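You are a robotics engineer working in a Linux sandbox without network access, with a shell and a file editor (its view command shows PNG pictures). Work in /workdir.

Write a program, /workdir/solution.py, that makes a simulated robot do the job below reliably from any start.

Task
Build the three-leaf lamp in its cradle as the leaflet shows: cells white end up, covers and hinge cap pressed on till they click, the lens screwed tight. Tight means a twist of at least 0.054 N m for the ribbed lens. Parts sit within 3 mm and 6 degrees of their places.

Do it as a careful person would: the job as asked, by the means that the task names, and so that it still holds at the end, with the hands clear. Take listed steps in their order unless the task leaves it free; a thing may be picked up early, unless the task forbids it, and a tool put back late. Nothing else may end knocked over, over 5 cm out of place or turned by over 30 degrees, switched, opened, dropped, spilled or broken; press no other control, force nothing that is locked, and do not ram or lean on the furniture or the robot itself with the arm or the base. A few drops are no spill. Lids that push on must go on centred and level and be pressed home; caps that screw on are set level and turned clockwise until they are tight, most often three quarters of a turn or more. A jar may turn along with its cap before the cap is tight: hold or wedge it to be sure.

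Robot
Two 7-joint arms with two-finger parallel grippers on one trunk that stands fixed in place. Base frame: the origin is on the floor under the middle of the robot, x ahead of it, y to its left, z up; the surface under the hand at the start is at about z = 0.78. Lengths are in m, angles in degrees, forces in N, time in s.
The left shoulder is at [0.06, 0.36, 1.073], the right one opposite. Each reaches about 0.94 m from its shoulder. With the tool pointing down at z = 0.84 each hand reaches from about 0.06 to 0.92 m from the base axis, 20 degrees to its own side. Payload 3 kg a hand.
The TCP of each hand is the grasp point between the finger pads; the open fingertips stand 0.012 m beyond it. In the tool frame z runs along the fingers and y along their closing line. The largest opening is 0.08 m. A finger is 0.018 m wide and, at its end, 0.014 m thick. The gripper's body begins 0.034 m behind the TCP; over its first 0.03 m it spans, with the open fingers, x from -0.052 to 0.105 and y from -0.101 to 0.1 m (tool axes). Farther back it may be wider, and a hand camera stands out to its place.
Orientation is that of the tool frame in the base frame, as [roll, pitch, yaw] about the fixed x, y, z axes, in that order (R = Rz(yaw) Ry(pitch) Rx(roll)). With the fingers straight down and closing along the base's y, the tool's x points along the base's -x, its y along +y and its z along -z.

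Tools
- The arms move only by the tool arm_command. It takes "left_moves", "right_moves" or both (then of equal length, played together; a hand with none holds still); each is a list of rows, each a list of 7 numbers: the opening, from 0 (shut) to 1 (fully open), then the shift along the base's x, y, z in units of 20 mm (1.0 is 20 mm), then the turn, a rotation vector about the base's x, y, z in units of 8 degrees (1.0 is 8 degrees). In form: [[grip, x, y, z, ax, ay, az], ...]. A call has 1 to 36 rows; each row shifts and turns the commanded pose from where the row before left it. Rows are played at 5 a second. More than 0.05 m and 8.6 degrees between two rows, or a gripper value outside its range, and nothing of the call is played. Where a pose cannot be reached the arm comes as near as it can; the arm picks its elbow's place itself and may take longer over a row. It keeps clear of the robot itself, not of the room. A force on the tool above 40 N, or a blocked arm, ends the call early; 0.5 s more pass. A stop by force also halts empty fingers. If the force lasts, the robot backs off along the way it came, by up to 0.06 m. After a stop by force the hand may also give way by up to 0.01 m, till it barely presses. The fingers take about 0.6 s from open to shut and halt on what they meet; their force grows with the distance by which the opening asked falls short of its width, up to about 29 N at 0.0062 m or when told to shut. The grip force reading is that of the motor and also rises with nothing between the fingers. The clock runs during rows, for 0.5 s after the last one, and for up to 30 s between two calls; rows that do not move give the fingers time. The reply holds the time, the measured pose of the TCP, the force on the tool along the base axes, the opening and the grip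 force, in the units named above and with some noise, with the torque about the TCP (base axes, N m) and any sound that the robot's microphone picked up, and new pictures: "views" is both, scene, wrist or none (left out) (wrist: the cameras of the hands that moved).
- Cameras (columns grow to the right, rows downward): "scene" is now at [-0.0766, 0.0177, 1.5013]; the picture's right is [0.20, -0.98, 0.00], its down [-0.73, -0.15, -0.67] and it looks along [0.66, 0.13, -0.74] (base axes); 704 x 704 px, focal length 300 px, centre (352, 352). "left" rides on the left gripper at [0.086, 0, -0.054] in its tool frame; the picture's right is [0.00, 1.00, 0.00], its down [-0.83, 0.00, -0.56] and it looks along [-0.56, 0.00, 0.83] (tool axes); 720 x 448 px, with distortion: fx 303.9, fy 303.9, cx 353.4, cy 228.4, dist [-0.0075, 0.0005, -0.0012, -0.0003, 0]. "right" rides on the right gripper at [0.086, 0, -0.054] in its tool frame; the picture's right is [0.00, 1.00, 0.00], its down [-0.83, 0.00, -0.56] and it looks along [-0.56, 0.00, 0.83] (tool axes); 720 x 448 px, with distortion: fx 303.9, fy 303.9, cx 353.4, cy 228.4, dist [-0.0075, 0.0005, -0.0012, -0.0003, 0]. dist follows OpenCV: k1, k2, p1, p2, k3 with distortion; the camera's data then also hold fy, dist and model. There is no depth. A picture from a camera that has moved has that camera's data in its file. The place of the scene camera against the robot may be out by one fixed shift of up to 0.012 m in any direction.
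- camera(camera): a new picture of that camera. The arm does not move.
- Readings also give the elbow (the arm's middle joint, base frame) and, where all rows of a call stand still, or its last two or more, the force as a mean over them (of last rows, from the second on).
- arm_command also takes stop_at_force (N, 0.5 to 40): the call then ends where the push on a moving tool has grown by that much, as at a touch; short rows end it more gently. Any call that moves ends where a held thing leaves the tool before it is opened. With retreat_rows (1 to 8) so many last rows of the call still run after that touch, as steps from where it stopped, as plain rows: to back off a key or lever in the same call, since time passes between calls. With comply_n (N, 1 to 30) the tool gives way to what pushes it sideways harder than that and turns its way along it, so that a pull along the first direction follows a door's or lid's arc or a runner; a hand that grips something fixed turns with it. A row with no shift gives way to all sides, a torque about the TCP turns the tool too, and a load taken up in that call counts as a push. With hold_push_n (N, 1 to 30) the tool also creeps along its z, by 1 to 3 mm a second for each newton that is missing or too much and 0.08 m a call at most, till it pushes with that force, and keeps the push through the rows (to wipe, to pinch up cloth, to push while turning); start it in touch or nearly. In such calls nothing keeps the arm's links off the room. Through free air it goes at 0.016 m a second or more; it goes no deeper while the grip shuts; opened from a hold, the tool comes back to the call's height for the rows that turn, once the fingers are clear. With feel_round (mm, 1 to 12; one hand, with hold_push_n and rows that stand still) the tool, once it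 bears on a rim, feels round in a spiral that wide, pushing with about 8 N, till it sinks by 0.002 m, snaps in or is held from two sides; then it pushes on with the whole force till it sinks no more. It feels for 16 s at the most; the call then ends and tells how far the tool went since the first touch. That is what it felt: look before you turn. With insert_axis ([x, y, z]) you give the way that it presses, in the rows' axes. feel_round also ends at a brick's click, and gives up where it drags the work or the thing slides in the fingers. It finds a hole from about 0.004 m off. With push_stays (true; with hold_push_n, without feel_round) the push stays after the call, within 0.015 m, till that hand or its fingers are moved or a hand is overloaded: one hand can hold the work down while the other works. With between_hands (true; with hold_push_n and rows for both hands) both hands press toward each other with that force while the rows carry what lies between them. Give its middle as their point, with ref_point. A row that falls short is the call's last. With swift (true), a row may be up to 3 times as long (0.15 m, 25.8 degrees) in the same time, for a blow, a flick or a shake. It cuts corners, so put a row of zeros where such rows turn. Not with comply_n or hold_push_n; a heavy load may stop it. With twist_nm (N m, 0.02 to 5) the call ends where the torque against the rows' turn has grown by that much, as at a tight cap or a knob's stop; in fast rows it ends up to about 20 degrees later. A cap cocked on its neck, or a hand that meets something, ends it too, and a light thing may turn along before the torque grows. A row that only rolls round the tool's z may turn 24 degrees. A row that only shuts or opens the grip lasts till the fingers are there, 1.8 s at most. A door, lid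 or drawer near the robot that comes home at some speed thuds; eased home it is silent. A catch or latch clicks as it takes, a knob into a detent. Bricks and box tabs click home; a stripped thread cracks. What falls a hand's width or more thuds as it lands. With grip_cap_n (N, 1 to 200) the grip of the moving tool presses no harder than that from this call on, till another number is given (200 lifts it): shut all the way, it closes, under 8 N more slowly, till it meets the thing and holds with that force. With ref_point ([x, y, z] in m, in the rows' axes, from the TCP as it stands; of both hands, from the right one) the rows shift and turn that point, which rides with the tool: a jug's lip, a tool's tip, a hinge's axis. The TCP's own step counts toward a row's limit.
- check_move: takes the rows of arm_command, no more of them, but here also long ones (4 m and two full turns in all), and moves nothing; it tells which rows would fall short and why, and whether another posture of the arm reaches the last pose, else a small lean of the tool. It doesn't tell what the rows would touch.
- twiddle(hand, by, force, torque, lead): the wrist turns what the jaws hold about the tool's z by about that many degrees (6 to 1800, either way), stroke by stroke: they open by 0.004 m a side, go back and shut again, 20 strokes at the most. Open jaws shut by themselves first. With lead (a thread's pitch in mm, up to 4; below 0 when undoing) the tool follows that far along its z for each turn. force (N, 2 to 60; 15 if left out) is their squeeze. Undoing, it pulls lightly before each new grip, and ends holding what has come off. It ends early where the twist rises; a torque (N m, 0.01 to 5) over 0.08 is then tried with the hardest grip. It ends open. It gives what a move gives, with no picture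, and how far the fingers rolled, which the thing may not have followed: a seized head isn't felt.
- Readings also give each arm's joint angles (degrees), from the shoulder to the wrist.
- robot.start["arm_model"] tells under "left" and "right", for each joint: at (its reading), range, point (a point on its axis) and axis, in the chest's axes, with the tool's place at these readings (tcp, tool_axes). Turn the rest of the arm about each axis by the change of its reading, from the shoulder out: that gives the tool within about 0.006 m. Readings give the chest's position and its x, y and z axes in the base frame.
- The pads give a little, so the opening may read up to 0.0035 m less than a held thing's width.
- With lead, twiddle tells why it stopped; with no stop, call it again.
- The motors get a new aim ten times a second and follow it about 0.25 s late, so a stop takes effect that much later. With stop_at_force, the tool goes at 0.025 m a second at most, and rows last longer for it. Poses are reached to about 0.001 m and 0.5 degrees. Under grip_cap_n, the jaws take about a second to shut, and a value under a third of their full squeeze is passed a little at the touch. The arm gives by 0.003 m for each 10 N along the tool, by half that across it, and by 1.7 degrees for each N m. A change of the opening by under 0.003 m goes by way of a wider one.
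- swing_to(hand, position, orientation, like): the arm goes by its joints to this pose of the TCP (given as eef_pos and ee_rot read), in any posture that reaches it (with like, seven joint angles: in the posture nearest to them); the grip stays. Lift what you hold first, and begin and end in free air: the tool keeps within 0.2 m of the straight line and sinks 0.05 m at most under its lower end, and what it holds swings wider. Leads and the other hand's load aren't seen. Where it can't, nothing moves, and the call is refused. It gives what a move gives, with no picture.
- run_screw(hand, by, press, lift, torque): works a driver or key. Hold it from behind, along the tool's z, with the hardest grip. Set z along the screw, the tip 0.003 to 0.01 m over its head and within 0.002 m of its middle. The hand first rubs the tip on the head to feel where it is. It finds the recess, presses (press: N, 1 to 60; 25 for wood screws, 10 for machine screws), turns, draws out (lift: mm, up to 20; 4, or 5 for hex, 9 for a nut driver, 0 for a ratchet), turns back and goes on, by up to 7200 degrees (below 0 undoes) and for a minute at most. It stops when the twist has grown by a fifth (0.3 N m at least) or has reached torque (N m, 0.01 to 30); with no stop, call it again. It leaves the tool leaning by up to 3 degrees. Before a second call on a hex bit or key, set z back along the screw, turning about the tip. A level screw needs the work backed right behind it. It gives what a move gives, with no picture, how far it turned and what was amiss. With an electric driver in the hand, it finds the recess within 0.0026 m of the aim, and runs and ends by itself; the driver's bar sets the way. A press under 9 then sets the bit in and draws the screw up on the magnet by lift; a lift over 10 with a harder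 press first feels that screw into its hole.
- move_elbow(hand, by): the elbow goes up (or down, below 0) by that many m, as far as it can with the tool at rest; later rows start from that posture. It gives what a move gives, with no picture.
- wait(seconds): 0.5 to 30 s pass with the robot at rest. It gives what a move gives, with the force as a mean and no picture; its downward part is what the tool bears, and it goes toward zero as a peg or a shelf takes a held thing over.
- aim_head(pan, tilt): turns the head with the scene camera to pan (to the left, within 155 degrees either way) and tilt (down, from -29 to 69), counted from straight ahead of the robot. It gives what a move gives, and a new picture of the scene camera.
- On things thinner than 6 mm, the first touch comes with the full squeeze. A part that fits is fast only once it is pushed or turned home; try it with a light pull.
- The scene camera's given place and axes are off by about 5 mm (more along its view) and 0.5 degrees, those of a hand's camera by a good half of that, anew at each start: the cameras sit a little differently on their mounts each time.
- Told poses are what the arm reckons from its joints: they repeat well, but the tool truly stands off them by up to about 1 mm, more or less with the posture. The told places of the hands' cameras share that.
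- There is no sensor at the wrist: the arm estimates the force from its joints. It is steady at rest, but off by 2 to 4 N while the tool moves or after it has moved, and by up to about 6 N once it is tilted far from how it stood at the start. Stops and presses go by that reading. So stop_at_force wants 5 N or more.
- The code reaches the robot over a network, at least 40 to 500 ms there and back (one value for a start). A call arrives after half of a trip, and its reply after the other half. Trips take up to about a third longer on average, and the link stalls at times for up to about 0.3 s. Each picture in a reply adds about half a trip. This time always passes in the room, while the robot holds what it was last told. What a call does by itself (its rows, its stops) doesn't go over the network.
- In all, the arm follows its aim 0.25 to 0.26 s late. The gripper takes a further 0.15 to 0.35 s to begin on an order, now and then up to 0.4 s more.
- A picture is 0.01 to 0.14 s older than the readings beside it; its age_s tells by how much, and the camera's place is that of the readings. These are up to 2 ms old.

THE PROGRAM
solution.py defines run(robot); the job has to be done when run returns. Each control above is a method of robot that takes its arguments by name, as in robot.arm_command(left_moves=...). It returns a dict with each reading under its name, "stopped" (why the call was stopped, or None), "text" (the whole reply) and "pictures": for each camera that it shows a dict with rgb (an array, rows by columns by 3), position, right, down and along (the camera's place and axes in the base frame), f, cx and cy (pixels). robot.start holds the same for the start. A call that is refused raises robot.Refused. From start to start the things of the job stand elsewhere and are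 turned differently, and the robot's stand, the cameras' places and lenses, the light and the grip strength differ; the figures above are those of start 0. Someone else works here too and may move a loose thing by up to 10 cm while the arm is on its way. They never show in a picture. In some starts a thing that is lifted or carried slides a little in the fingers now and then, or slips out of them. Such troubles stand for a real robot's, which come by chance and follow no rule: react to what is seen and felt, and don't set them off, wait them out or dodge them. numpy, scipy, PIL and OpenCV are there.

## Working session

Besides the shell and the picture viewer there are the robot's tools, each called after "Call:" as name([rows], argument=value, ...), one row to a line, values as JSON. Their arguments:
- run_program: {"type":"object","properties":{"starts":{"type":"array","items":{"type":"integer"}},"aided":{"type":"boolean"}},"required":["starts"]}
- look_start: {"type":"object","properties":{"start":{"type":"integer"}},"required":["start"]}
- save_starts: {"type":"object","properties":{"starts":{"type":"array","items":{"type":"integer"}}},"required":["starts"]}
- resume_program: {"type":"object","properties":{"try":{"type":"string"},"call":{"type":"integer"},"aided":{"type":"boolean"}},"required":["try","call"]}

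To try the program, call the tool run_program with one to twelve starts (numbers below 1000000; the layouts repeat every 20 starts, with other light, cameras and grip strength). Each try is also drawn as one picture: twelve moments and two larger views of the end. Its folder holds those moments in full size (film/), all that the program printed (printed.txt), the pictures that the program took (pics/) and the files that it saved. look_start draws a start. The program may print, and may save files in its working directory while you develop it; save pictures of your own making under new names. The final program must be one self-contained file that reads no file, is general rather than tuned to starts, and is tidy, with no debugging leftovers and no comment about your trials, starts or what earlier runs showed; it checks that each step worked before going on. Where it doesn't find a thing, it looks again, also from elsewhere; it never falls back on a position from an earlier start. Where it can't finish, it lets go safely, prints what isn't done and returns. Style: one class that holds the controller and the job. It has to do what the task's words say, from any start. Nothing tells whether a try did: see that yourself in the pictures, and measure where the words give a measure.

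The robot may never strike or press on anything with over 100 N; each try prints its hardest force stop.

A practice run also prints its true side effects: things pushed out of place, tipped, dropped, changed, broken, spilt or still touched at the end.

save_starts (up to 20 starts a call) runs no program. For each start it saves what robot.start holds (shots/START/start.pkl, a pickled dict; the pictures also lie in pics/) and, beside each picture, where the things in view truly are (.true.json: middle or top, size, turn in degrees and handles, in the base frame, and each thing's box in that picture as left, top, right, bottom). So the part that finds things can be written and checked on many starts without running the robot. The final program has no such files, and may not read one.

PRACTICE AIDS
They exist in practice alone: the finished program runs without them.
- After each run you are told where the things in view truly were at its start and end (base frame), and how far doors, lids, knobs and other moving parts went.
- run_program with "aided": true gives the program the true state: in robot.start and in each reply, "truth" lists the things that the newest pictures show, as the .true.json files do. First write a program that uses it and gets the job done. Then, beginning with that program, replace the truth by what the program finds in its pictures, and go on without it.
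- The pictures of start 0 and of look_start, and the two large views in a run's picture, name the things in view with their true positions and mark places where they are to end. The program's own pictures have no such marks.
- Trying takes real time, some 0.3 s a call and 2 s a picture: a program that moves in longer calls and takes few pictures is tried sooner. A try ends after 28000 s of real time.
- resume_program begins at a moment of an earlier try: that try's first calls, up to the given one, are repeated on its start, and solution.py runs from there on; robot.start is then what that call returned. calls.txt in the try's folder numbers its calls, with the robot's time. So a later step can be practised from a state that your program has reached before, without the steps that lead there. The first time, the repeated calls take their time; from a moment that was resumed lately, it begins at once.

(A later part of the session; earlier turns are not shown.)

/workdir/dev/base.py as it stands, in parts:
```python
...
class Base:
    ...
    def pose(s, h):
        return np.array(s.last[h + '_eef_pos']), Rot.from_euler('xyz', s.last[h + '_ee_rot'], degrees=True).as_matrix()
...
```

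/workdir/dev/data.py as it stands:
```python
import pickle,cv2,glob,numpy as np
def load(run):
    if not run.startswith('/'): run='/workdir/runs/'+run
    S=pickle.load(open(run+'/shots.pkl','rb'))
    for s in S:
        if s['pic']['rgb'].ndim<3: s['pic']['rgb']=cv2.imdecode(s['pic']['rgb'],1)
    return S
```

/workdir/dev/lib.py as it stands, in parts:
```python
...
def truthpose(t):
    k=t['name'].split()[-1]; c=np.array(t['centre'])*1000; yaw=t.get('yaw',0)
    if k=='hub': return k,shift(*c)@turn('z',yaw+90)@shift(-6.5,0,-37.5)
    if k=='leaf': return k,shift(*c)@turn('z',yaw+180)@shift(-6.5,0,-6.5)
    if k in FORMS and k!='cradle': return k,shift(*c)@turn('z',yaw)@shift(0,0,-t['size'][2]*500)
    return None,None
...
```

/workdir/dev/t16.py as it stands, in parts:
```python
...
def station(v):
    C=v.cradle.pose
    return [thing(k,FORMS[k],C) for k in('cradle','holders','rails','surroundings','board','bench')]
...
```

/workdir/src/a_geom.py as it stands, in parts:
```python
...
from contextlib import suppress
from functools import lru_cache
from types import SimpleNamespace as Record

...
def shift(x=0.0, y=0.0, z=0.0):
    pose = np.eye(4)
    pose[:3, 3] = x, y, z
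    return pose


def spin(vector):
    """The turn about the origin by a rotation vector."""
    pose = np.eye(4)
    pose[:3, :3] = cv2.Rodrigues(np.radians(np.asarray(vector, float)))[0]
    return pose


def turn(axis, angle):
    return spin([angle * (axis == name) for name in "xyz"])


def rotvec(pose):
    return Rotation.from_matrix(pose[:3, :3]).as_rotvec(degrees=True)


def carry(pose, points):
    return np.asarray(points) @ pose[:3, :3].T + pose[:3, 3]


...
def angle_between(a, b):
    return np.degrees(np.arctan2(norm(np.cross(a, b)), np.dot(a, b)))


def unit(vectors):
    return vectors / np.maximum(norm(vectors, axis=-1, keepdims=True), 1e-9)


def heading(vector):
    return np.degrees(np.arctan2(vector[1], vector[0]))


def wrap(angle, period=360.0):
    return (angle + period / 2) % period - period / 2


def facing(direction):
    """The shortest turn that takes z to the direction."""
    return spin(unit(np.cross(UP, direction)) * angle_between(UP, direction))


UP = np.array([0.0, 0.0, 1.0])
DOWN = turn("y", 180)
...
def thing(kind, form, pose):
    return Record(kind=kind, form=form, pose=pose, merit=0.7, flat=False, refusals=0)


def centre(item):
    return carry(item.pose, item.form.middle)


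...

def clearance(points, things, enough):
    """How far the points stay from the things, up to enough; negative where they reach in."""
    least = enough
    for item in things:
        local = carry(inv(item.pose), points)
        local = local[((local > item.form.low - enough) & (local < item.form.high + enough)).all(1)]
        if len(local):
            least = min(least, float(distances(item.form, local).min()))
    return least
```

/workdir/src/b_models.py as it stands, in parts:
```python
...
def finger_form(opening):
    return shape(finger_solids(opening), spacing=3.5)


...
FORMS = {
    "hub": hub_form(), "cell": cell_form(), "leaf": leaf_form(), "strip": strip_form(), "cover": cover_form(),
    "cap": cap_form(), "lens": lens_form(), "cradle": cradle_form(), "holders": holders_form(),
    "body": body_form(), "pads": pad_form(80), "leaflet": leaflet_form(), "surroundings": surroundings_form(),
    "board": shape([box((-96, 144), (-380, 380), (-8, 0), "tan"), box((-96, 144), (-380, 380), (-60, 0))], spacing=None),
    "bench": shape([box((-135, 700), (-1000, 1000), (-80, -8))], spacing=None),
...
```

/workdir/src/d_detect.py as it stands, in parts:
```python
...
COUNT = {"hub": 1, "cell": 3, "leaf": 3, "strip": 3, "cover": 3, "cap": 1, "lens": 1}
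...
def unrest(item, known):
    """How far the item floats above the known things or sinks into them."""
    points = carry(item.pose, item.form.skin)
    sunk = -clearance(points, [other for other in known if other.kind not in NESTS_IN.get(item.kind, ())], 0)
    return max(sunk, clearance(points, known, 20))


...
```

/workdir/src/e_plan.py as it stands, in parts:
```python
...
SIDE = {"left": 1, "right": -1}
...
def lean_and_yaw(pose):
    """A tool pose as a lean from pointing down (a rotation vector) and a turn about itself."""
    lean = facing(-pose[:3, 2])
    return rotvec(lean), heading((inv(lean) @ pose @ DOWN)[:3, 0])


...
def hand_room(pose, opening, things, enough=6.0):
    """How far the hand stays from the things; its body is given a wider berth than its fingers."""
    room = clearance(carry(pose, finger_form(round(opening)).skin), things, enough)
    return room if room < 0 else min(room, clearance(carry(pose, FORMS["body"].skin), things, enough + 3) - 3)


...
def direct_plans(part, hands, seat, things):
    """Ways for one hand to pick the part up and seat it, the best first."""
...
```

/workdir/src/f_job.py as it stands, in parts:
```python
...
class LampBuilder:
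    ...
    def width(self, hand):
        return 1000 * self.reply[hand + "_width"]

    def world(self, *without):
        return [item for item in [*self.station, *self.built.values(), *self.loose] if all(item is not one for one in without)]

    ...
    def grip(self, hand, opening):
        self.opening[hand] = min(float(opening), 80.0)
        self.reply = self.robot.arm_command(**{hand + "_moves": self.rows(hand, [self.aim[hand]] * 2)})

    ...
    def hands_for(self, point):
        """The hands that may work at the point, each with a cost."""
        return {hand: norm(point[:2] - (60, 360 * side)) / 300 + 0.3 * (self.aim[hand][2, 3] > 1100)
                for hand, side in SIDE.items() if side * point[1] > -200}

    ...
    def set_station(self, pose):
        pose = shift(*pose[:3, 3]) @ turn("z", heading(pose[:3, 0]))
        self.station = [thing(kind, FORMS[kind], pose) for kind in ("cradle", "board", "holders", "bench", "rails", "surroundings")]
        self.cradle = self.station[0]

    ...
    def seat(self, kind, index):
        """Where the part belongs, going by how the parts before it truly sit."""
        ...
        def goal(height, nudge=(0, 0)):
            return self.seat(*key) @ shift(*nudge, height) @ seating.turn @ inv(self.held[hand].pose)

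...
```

View /workdir/v/a.png

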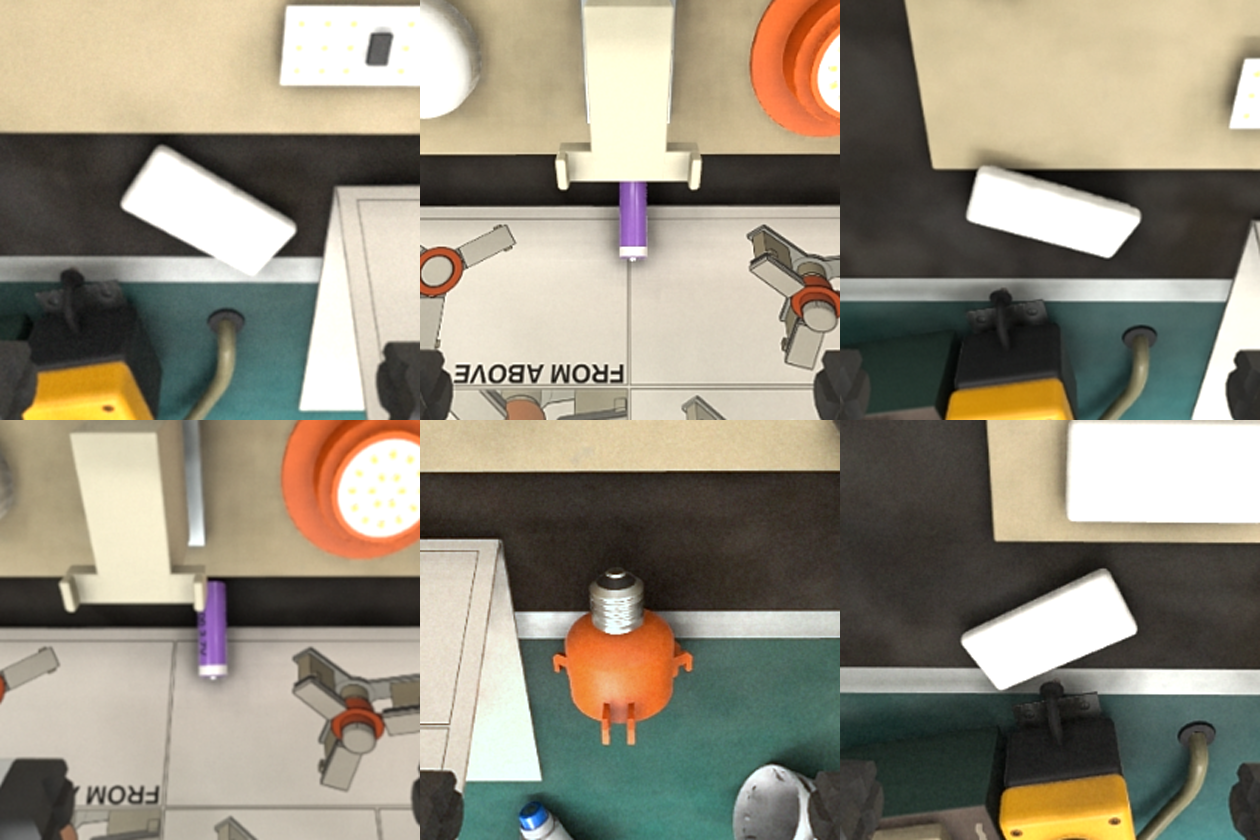

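```bash
cd /workdir/dev; cat > t21.py <<'E'
import time, json
from lib import *
def layout(n):
    T=[]
    for cam in('scene','left','right'):
        for t in json.load(open(f'/workdir/shots/{n}/pics/000_{cam}.true.json'))['things']:
            if all(t['name']!=o['name'] or norm(np.subtract(t['centre'],o['centre']))>0.002 for o in T): T.append(t)
    return T
SS=[(500,150),(650,0),(550,-50),(550,50),(600,-50),(550,50),(450,150),(550,-50),(550,50),(650,0),(550,-50),(500,50),(600,0),(500,0),(600,50),(650,50),(500,0),(650,-50),(550,150),(600,-50)]
class Fake(LampBuilder):
    def __init__(s,n):
        s.built={}; s.loose=[]; s.held={}; s.play={}; s.aim={h:shift(400,0,1000) for h in SIDE}
        s.set_station(shift(*SS[n],788))
        s.station.append(thing('leaflet',FORMS['leaflet'],shift(SS[n][0]+(180 if n==7 else 174),SS[n][1]+{7:73,11:12,19:-10}.get(n,20),780)))
        for t in layout(n):
            k,T=truthpose(t)
            if k in COUNT:
                it=thing(k,FORMS[k],T); it.tilt=t['tilt']; c=np.array(t['centre'])*1000
                if t['tilt']>1:
                    def tilted(a): return thing(k,FORMS[k],shift(*c)@turn('z',a)@turn('y',t['tilt'])@turn('z',-a)@shift(*-c)@T)
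                    it.pose=min((tilted(a) for a in range(0,360,3)),key=lambda o:unrest(o,s.station)).pose
                    if k=='hub': it.pose=shift(*c)@turn('y',90)@turn('z',60)@shift(z=-37.5)
                    if k=='cell' and t['tilt']<80: it.pose=tilted(0).pose
                s.loose.append(it)
E
cat > t32.py <<'E'
from t27 import *
for n,kind,i,at in((3,'cell',2,(721,52)),(17,'cell',2,(820,-29)),(8,'cell',2,(457,465)),(19,'hub',0,(822,226)),(0,'cover',2,(690,-121)),(3,'cover',2,(718,-271)),(6,'cover',2,(607,-226)),(19,'cover',2,(795,-405))):
    if sys.argv[1:] and kind not in sys.argv[1:]: continue
    b=Fake(n); part=min([p for p in b.loose if p.kind==kind],key=lambda p:norm(centre(p)[:2]-at))
    for k,c in COUNT.items():
        for j in range(c):
            if (k,j)==(kind,i): break
            b.built[k,j]=thing(k,FORMS[k],b.seat(k,j)); b.loose.remove(next(p for p in b.loose if p.kind==k and p is not part)) if 0 else None
            q=next(p for p in b.loose if p.kind==k and p is not part); b.loose=[p for p in b.loose if p is not q]
        else: continue
        break
    t0=time.time(); seat=b.seat(kind,i)
    pl=next(direct_plans(part,b.hands_for(centre(part)),seat,b.world(part)),None)
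    print(n,kind,'unrest %.1f'%unrest(part,b.station),'%.0fs'%(time.time()-t0),end=' ')
    if pl: print(pl.hand,'cost %.1f'%pl.cost,pl.grip.pose[:3,3],pl.grip.pose[:3,2],'twist',rotvec(inv(pl.grip.pose)@pl.grip.take),'open',pl.opening,'room %.1f'%hand_room(part.pose@pl.grip.take,pl.opening,b.world(part)),'lean',*lean_and_yaw(part.pose@pl.grip.take),'seat',*lean_and_yaw(pl.seating.pose),pl.seating.drop)
    else: print('NONE')
E
time python t32.py cell hub
```

```text
3 cell unrest 0.8 15s NONE
17 cell unrest 1.4 3s NONE
8 cell unrest 0.0 10s NONE
19 hub unrest 3.1 0s NONE
real	0m33.534s
user	0m43.782s
sys	0m0.227s
```

```bash
cd /workdir; cp -r src /workdir/dev/src_020; python - <<'E'
import re
p='src/a_geom.py'; s=open(p).read()
s=s.replace("from functools import lru_cache\n","from functools import lru_cache, partial\nfrom itertools import islice, product\n")
s=s.replace("spin(unit(np.cross(UP, direction)) * angle_between(UP, direction))","spin(unit(np.cross(UP, direction) + (1e-8, 0, 0)) * angle_between(UP, direction))")
s=s.replace('''def clearance(points, things, enough):''','''def overlap(item, other):
    """The share of the item that lies within the other's bounds."""
    points = carry(inv(other.pose) @ item.pose, 0.7 * item.form.skin + 0.3 * item.form.middle)
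    return ((points > other.form.low) & (points < other.form.high)).all(1).mean()


def clearance(points, things, enough):''')
open(p,'w').write(s)
E
cat > src/e_plan.py <<'E'


# ---------------------------------------------------------------- planning

SIDE = {"left": 1, "right": -1}
OTHER = {"left": "right", "right": "left"}
ROUND = range(0, 360, 15)
NO_WAY = Record(cost=np.inf)

# For each part: the turns about its axis that leave it the same, how far it goes into its seat, the heights from
# which it may be let go, how far beyond its seat the hand aims and how far short it may stop, and the force it may use.
FITTING = {
    "hub": Record(turns=(0, 120, 240), entry=26, drops=(0, 6, 12, 16), beyond=1, slack=4, force=8),
    "cell": Record(turns=ROUND, entry=36, drops=(10, 14, 18, 22), beyond=0, slack=5, force=7),
    "leaf": Record(turns=(0,), entry=7, drops=(0,), beyond=2, slack=2.5, force=6),
    "strip": Record(turns=(0, 180), entry=10, drops=(0, 9.6), beyond=3, slack=2, force=6),
    "cover": Record(turns=(0, 180), entry=4, drops=(0,), beyond=8, slack=1.2, force=16),
    "cap": Record(turns=ROUND, entry=14, drops=(0,), beyond=12, slack=1.2, force=24),
    "lens": Record(turns=ROUND, entry=4, drops=(0,), beyond=3, slack=2, force=6)}
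SNAPS = ("cover", "cap")

# The hub and the leaves have some play in the cradle: how much, about which point, and what rides on them.
PLAY = {"hub": Record(spread=(0.3, 0.3, 0.15, 1.2, 1.2, 1.5), pivot=(0, 0, 13), riders=("cap", "lens")),
        "leaf": Record(spread=(0.7, 0.6, 0.2, 0.4, 0.3, 0.8), pivot=(0, 0, 0), riders=("strip", "cover"))}


def spaced(low, high, step):
    return range(low, high + 1, step)


def grips(width, yaws, pitches, points, axes=np.eye(4), twists=((0, 0),)):
    """Tool poses in a part's frame that shut on that width. points are x, z, how far the TCP stays back, and a cost.

    With a twist (a roll and a skew) the tool takes the part askew, and the part comes into line as the fingers shut.
    Grips of one family differ only in their twist or, on a round part, in their yaw.
    """
    found = []
    for pitch, flip, (x, z, back, cost) in product(pitches, (0, 180), points):
        family, tool = object(), turn("y", pitch) @ turn("z", flip) @ DOWN @ shift(z=-back)
        for yaw, (roll, skew) in product(yaws, twists):
            at = axes @ turn("z", yaw) @ shift(x, 0, z)
            found.append(Record(
                pose=at @ tool, take=at @ turn("x", roll) @ turn("z", skew) @ tool, width=width,
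                span=(width + 18 * np.sin(np.radians(abs(skew)))) / np.cos(np.radians(skew)),
                family=(family, 0 if yaws is ROUND else yaw), plain=not (roll or skew),
                cost=cost + min(abs(pitch), 90) / 40 + abs(roll) / 4 + abs(skew) / 12))
    return found


def plate_grips(z):
    """Across a leaf or a cover: from above, also askew, from below, and by its two faces."""
    def places(step, *backs):
        return [(x, z, back, abs(x) / 25 + cost) for x in spaced(-35, 35, step) for back, cost in backs]

    return (grips(40, [0], [*spaced(-50, 50, 10), -90, 90, *spaced(140, 220, 20)], places(7, (8, 0), (11, 0.8), (13.5, 1.8)))
            + grips(40, [0], (-20, 0, 20, 180), places(14, (9, 1), (11.5, 1.8))[2:-2],
                    twists=list(product((-12, -6, 0, 6, 12), (-40, -28, -15, 0, 15, 28, 40))))
            + grips(13, [0], (0, 180), [(x, y, 4, 2) for x in (-20, 20) for y in (-13, 13)], shift(z=6.5) @ turn("x", 90)))


GRIPS = {
    "hub": grips(56, (0, 120, 240), spaced(-40, 40, 10), [(4.5, 56, 0, 0), (4.5, 58, 5, 0.4), (4.5, 68, 0, 0.8)])
    + grips(25.8, spaced(0, 330, 30), spaced(60, 180, 15), [(0, 16, 2, 1)]),
    "cell": grips(14, ROUND, spaced(0, 180, 10), [(0, 41, 3, 0), (0, 41, 6, 0.5), (0, 38, 8.5, 1), (0, 30, 5, 1), (0, 30, 8.5, 1.3),
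                                                  (0, 20, 8.5, 1.5), (0, 10, 5, 1.2), (0, 10, 8.5, 1.5)]),
    "leaf": plate_grips(6.5),
    "cover": plate_grips(9),
    "strip": grips(8, [90], [0], [(0, 3.8, 10, 0)]) + grips(12, [0], [0], [(0, 3.8, 10, 0.5)])
    + grips(30, [0], spaced(160, 200, 10), [(x, 0.8, back, 1 + abs(x) / 25 + cost) for x in spaced(-24, 24, 12)
                                            for back, cost in ((7, 0), (9, 0.5))]),
    "cap": grips(53.8, ROUND, (0, 10), [(0, 10, 10, 0), (0, 10, 13, 0.8)])
    + grips(16.5, ROUND, [180], [(0, 1, 7, 2)], shift(y=32.7))[:0],
    "lens": grips(51, ROUND, (0, 10, 20, 30, 70, 90, 110, 160, 180), [(0, 9, 7.5, 0), (0, 9, 12, 0.8)])}


def misfit(item, seat):
    """How far any point of the part lies aside of where it belongs, and how far any stands proud."""
    offset = inv(seat) @ item.pose
    if FITTING[item.kind].turns is ROUND:
        offset = offset @ turn("z", -heading(offset[:3, 0]))
    moves = carry(offset, item.form.corners) - item.form.corners
    return norm(moves[:, :2], axis=1).max(), moves[:, 2].max()


def yaw_of(pose):
    """How far a tool pose is turned about itself, taking it as a lean from pointing down and such a turn."""
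    return np.degrees(np.arctan2(-pose[1, 0] - pose[0, 1], pose[1, 1] - pose[0, 0]))


def easy_yaw(hand, pose):
    """The yaw at which the last joint is in the middle of its range."""
    return heading(pose[:2, 3] - (60, 360 * SIDE[hand])) - 45 * SIDE[hand]


def strain(hand, pose):
    """A cost for a tool pose: infinite where the arm won't reach it."""
    wrist = pose[:3, 3] - 207 * pose[:3, 2] - (60, 360 * SIDE[hand], 1073)
    along = wrist @ pose[:3, 2]
    stretch = np.hypot(along, np.sqrt(wrist @ wrist - along ** 2) - 88)
    twist = abs(wrap(yaw_of(pose) - easy_yaw(hand, pose)))
    lean = np.degrees(np.arccos(min(max(-pose[2, 2], -1), 1)))
    if stretch > 714 or twist > 152 or lean > 100:
        return np.inf
    return lean / 40 + (twist / 150) ** 2 * 0.6 + max(stretch - 670, 0) / 40


def between(hand, start, yaw, goal, count=None):
    """Poses from start (whose yaw, not wrapped, is given) to goal, a row apart, and the last one's yaw."""
    lean, goal_lean = (rotvec(facing(-pose[:3, 2])) for pose in (start, goal))
    middle = yaw if abs(wrap(yaw_of(goal) - yaw)) < 10 else easy_yaw(hand, goal)
    goal_yaw = middle + wrap(yaw_of(goal) - middle)
    way = goal[:3, 3] - start[:3, 3]
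    count = count or int(max(norm(way) / 40, (norm(goal_lean - lean) + abs(goal_yaw - yaw)) / 8.2)) + 1
    return [shift(*(start[:3, 3] + share * way)) @ spin(lean + share * (goal_lean - lean))
            @ turn("z", yaw + share * (goal_yaw - yaw)) @ DOWN for share in np.arange(1, count + 1) / count], goal_yaw


def hand_things(pose, opening):
    return [thing("fingers", finger_form(round(opening)), pose), thing("body", FORMS["body"], pose)]


def hand_room(pose, opening, things, enough=6.0):
    """How far the hand stays from the things; its body is given a wider berth than its fingers."""
    things = [item for item in things if item.form.radius + 300 > norm(centre(item) - pose[:3, 3])]
    room = clearance(carry(pose, finger_form(round(opening)).skin), things, enough)
    return room if room < 0 else min(room, clearance(carry(pose, FORMS["body"].skin), things, enough + 3) - 3)


def least_room(poses, things):
    """The least room that the hand has at these poses and openings, as a cost."""
    least = np.inf
    for pose, opening in poses:
        least = min(least, hand_room(pose, opening, things))
        if least <= 1:
            return np.inf
    return 1.5 / least - 0.25


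def clears_part(kind, grip):
    """Whether the open hand can come to that grip without touching the part itself."""
    return hand_room(grip.take, grip.span + 6, [thing(kind, FORMS[kind], np.eye(4))]) > -0.3


def approach(pose, grip, things):
    """The cost of the room that the hand has as it comes to the grip at that pose, and its best opening."""
    options = [(np.inf, 0)]
    for gap, cost in ((7, 0), (3.5, 0.6)):
        opening = min(grip.span + 2 * gap, 80)
        if cost < min(options)[0]:
            way = [(pose, opening), (pose, grip.span), (pose @ shift(z=-18), opening), (pose @ shift(z=-40), opening)]
            options.append((cost + least_room(way, things), opening))
    return min(options)


def cheapest(options, extra):
    """The options, cheapest first, once each has been given its extra cost; works out no more of those than it must."""
    done = []
    for option in sorted((option for option in options if option.cost < np.inf), key=lambda option: option.cost):
        while done and done[0].cost <= option.cost:
            yield done.pop(0)
        option.cost += extra(option)
        if option.cost < np.inf:
            done = sorted(done + [option], key=lambda other: other.cost)
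    yield from done


def by_family(function):
    """Remembers what a function of a hand and a grip gave for each family of grips."""
    memory = {}

    def remembered(hand, grip):
        if (hand, grip.family) not in memory:
            memory[hand, grip.family] = function(hand, grip)
        return memory[hand, grip.family]

    return remembered


def placements(places, things, hand, grip):
    """The ways to bring a part, so held, to one of the places and let go of it there, the best first."""
    options = [Record(place=place, pose=place.pose @ grip.pose, cost=place.cost) for place in places]
    for option in options:
        option.cost += strain(hand, option.pose) if option.pose[2, 2] < -0.45 else np.inf
    return cheapest(options, lambda option: least_room([(shift(z=up) @ option.pose @ shift(z=-back), grip.width + 7)
                                                        for up, back in ((0, 0), (0, 25))], things))


def best_placement(places, things, hand, grip):
    return next(placements(places, things, hand, grip), NO_WAY)


def seat_places(kind, seat):
    fitting = FITTING[kind]
    return [Record(pose=shift(z=drop) @ seat @ turn("z", angle), turn=turn("z", angle), drop=drop, cost=2 * drop / fitting.entry)
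            for angle in fitting.turns for drop in fitting.drops]


def handovers(kind, onward, things, giver, first):
    """The ways for the other hand to take over a part that the giver holds by the first grip, the best first."""
    taker, giving = OTHER[giver], hand_things(first.pose, first.width + 7)

    def extra(option):
        second = option.grip
        cost = onward(taker, second).cost
        if cost == np.inf or min(hand_room(second.pose @ shift(z=-back), second.width + 14, giving) for back in (0, 30)) < 4:
            return np.inf
        tools = {giver: first.pose, taker: second.pose}
        level = turn("x", -90) @ inv(facing(tools["right"][:3, 2] - tools["left"][:3, 2]))
        meetings = [Record(pose=shift(400, 0, z) @ turn("z", yaw) @ turn("y", roll) @ level, cost=(z - 970) / 200)
                    for z in (970, 1050) for yaw in (-20, 0, 20) for roll in range(0, 360, 30)]
        for meeting in meetings:
            meeting.cost += sum(strain(hand, meeting.pose @ tool) for hand, tool in tools.items()) / 2
        meeting = next(cheapest(meetings, lambda one: least_room([(one.pose @ tool, 80) for tool in tools.values()], things)), NO_WAY)
        if meeting is not NO_WAY:
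            option.pose, option.taking = meeting.pose @ first.pose, meeting.pose @ second.pose
        return cost + meeting.cost if clears_part(kind, second) else np.inf

    return cheapest([Record(grip=grip, cost=grip.cost) for grip in GRIPS[kind]
                     if grip.plain and grip.pose[2, 2] < -0.6 and grip.pose[:3, 2] @ first.pose[:3, 2] < 0.5], extra)


def picks(part, hands, things, onward):
    """The ways to pick the part up, the best first. onward(hand, grip) gives the best way on from there."""
    def extra(option):
        cost, option.opening = approach(option.pose, option.grip, things)
        if cost == np.inf or not clears_part(part.kind, option.grip):
            return np.inf
        option.onward = onward(option.hand, option.grip)
        return cost + option.onward.cost

    options = [Record(hand=hand, grip=grip, pose=part.pose @ grip.take, cost=grip.cost + cost)
               for hand, cost in hands.items() for grip in GRIPS[part.kind] if part.pose[2, :3] @ grip.take[:3, 2] < -0.4]
    for option in options:
        option.cost += strain(option.hand, option.pose)
    return cheapest(options, extra)
E
cat > dev/t32.py <<'E'
from t21 import *
def setup(n,kind,i,at=None):
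    b=Fake(n); part=min([p for p in b.loose if p.kind==kind],key=lambda p:norm(centre(p)[:2]-at))
    for k,j in [(k,j) for k,c in COUNT.items() for j in range(c)]:
        if (k,j)==(kind,i): break
        b.built[k,j]=thing(k,FORMS[k],b.seat(k,j)); q=next(p for p in b.loose if p.kind==k and p is not part); b.loose=[p for p in b.loose if p is not q]
    return b,part
def ly(p): return 'lean %s yaw %.0f'%(rotvec(facing(-p[:3,2]))[:2].round(),yaw_of(p))
def show(b,part,kind,i,tag,both=False):
    seat=b.seat(kind,i); things=b.world(part); hands=b.hands_for(centre(part))
    direct=by_family(partial(best_placement,seat_places(kind,seat),things))
    over=by_family(lambda h,g:next(handovers(kind,direct,things,h,g),NO_WAY))
    for name,on in(('direct',direct),('over',over)):
        t0=time.time(); pl=next(picks(part,hands,things,on),None)
        print(tag,kind,name,'%.0fs'%(time.time()-t0),end=' ')
        if pl:
            print(pl.hand,'cost %.1f'%pl.cost,pl.grip.pose[:3,3].round(),pl.grip.pose[:3,2],'twist',rotvec(inv(pl.grip.pose)@pl.grip.take).round(),'open %.0f'%pl.opening,'room %.1f'%hand_room(pl.pose,pl.opening,things),ly(pl.pose),'| then',ly(pl.onward.pose),pl.onward.place.drop if name=='direct' else (ly(pl.onward.taking),pl.onward.taking[:3,3].round(),pl.onward.grip.pose[:3,2:].T))
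            if not both: break
        else: print('NONE')
if __name__=='__main__':
  for n,kind,i,at in((3,'cell',2,(721,52)),(17,'cell',2,(820,-29)),(8,'cell',2,(457,465)),(19,'hub',0,(822,226)),(0,'cover',2,(690,-121)),(3,'cover',2,(718,-271)),(6,'cover',2,(607,-226)),(19,'cover',2,(795,-405))):
    if sys.argv[1:] and kind not in sys.argv[1:]: continue
    b,part=setup(n,kind,i,at); show(b,part,kind,i,n,kind=='cell')
E
cd dev; time python t32.py
```

```text
3 cell direct 7s NONE
3 cell over 7s NONE
17 cell direct 4s NONE
17 cell over 4s NONE
8 cell direct 3s NONE
8 cell over 29s left cost 8.2 [ 8. -0. 10.] [-1.  0.  0.] twist [0. 0. 0.] open 28 room 1.0 lean [-5. -0.] yaw 3 | then lean [-45.  -0.] yaw -90 ('lean [45. -0.] yaw 90', array([ 400.,  -31., 1001.]), array([[ 0.,  0., -1.],
       [-0.,  0., 44.]]))
19 hub direct 0s NONE
19 hub over 6s left cost 9.0 [-1.  2. 15.] [ 0.43 -0.75  0.5 ] twist [-0.  0. -0.] open 40 room 6.0 lean [  0. -30.] yaw -180 | then lean [-64.  -4.] yaw 128 ('lean [52. 38.] yaw 92', array([431., -38., 998.]), array([[-0.  ,  0.  , -1.  ],
       [-2.25,  3.9 , 56.  ]]))
0 cover direct 5s right cost 6.8 [-21.   0.  18.] [ 0.  0. -1.] twist [ 0.  0. 28.] open 69 room 3.3 lean [0. 0.] yaw 28 | then lean [0. 0.] yaw 60 0
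3 cover direct 4s right cost 10.0 [11. -0. 20.] [-0.34  0.   -0.94] twist [15. -1. 24.] open 69 room 2.7 lean [17. -3.] yaw 42 | then lean [ 17. -10.] yaw 60 0
6 cover direct 6s right cost 10.6 [-11.   0.  20.] [ 0.34  0.   -0.94] twist [19. -2. 36.] open 80 room 3.2 lean [15. -1.] yaw 48 | then lean [ 17. -10.] yaw 60 0
19 cover direct 2s right cost 7.3 [-7.  0. 18.] [ 0.  0. -1.] twist [ -0.   0. -40.] open 80 room 6.0 lean [0. 0.] yaw -21 | then lean [0. 0.] yaw 60 0
real	1m26.559s
user	2m12.842s
sys	0m0.276s
```

```bash
cd /workdir; python - <<'E'
p='src/e_plan.py'; s=open(p).read()
s=s.replace('''    options = [Record(hand=hand, grip=grip, pose=part.pose @ grip.take, cost=grip.cost + cost)
''','''    if FITTING[part.kind].turns is ROUND:
        part.pose = part.pose @ turn("z", heading(part.pose[2, :2]))
    options = [Record(hand=hand, grip=grip, pose=part.pose @ grip.take, cost=grip.cost + cost)
''')
open(p,'w').write(s)
E
cd dev; cat > t33.py <<'E'
from t32 import *
for n,at in((3,(721,52)),(17,(820,-29))):
    b,part=setup(n,'cell',2,at); part.pose=part.pose@turn('z',heading(part.pose[2,:2])); th=b.world(part); R=[]
    print(n,carry(inv(b.cradle.pose),carry(part.pose,[(0,0,0),(0,0,48)])))
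    for g in GRIPS['cell']:
        p=part.pose@g.take
        if p[2,2]<-0.4 and abs(p[2,1])<0.3:
            r=hand_room(p,21,th)
            if r>-1: R.append((r,g,p))
    for r,g,p in sorted(R,key=lambda e:-e[0])[:10]:
        print('  %.1f'%r,g.pose[:3,3].round(),g.pose[:3,2],ly(p),[round(strain(h,p),1) for h in SIDE],min(th,key=lambda t:hand_room(p,21,[t])).kind,clears_part('cell',g))
b,part=setup(8,'cell',2,(457,465)); show(b,part,'cell',2,8)
E
python t33.py
```

```text
3 [[152.72   2.    -4.05]
 [187.82   2.    28.69]]
  -0.1 [ 6.  0. 43.] [-0.94  0.   -0.34] lean [  0. -23.] yaw 180 [np.float64(0.9), np.float64(0.9)] cradle True
  -0.1 [ 6. -0. 43.] [-0.94  0.   -0.34] lean [  0. -23.] yaw -0 [np.float64(0.7), np.float64(0.7)] cradle True
  -0.3 [ 1.  0. 28.] [-0.17  0.   -0.98] lean [ 0. 37.] yaw 180 [inf, inf] bench True
  -0.3 [ 1. -0. 28.] [-0.17  0.   -0.98] lean [ 0. 37.] yaw -0 [inf, inf] leaflet True
  -0.3 [ 8.  2. 30.] [-0.97 -0.26 -0.  ] lean [ 16. -42.] yaw -174 [np.float64(1.4), np.float64(1.4)] cradle True
  -0.3 [ 8. -2. 30.] [-0.97  0.26 -0.  ] lean [-16. -42.] yaw 174 [np.float64(1.5), np.float64(1.4)] cradle True
  -0.3 [ 8.  2. 30.] [-0.97 -0.26  0.  ] lean [ 16. -42.] yaw 6 [np.float64(1.3), np.float64(1.3)] board True
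  -0.3 [ 8. -2. 30.] [-0.97  0.26  0.  ] lean [-16. -42.] yaw -6 [np.float64(1.2), np.float64(1.3)] board True
  -0.3 [ 4.  0. 45.] [-0.5   0.   -0.87] lean [ 0. 17.] yaw 180 [np.float64(1.8), inf] leaflet True
  -0.3 [ 4. -0. 45.] [-0.5   0.   -0.87] lean [ 0. 17.] yaw -0 [np.float64(1.6), inf] leaflet True
17 [[150.57  21.    -2.73]
 [187.87  21.    27.47]]
  -0.1 [ 5.  0. 45.] [-0.64  0.   -0.77] lean [ 0. 11.] yaw -180 [inf, inf] leaflet True
  -0.1 [ 5. -0. 45.] [-0.64  0.   -0.77] lean [ 0. 11.] yaw -0 [inf, inf] leaflet True
  -0.2 [ 6.  0. 42.] [-0.98  0.   -0.17] lean [  0. -29.] yaw -180 [np.float64(1.9), np.float64(1.2)] cradle True
  -0.2 [ 6. -0. 42.] [-0.98  0.   -0.17] lean [  0. -29.] yaw -0 [np.float64(1.7), np.float64(1.0)] cradle True
  -0.2 [5. 0. 8.] [-0.94  0.    0.34] lean [  0. -59.] yaw -180 [np.float64(1.8), np.float64(1.8)] hub True
  -0.2 [ 5. -0.  8.] [-0.94  0.    0.34] lean [  0. -59.] yaw -0 [np.float64(1.6), np.float64(1.6)] bench True
  -0.3 [8. 0. 9.] [-0.98  0.    0.17] lean [  0. -49.] yaw -180 [np.float64(1.5), np.float64(1.6)] hub True
  -0.3 [ 8. -0.  9.] [-0.98  0.    0.17] lean [  0. -49.] yaw -0 [np.float64(1.4), np.float64(1.4)] bench True
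  -0.3 [ 4.  1. 13.] [-0.74 -0.2  -0.64] lean [11.  2.] yaw -170 [inf, inf] cradle True
  -0.3 [ 4. -1. 13.] [-0.74  0.2  -0.64] lean [-11.   2.] yaw 170 [inf, inf] leaflet True
8 cell direct 4s left cost 8.3 [ 7. -0. 42.] [-0.87  0.   -0.5 ] twist [-0. -0. -0.] open 28 room 1.5 lean [-2. 30.] yaw 3 | then lean [-60.   0.] yaw -90 22
```

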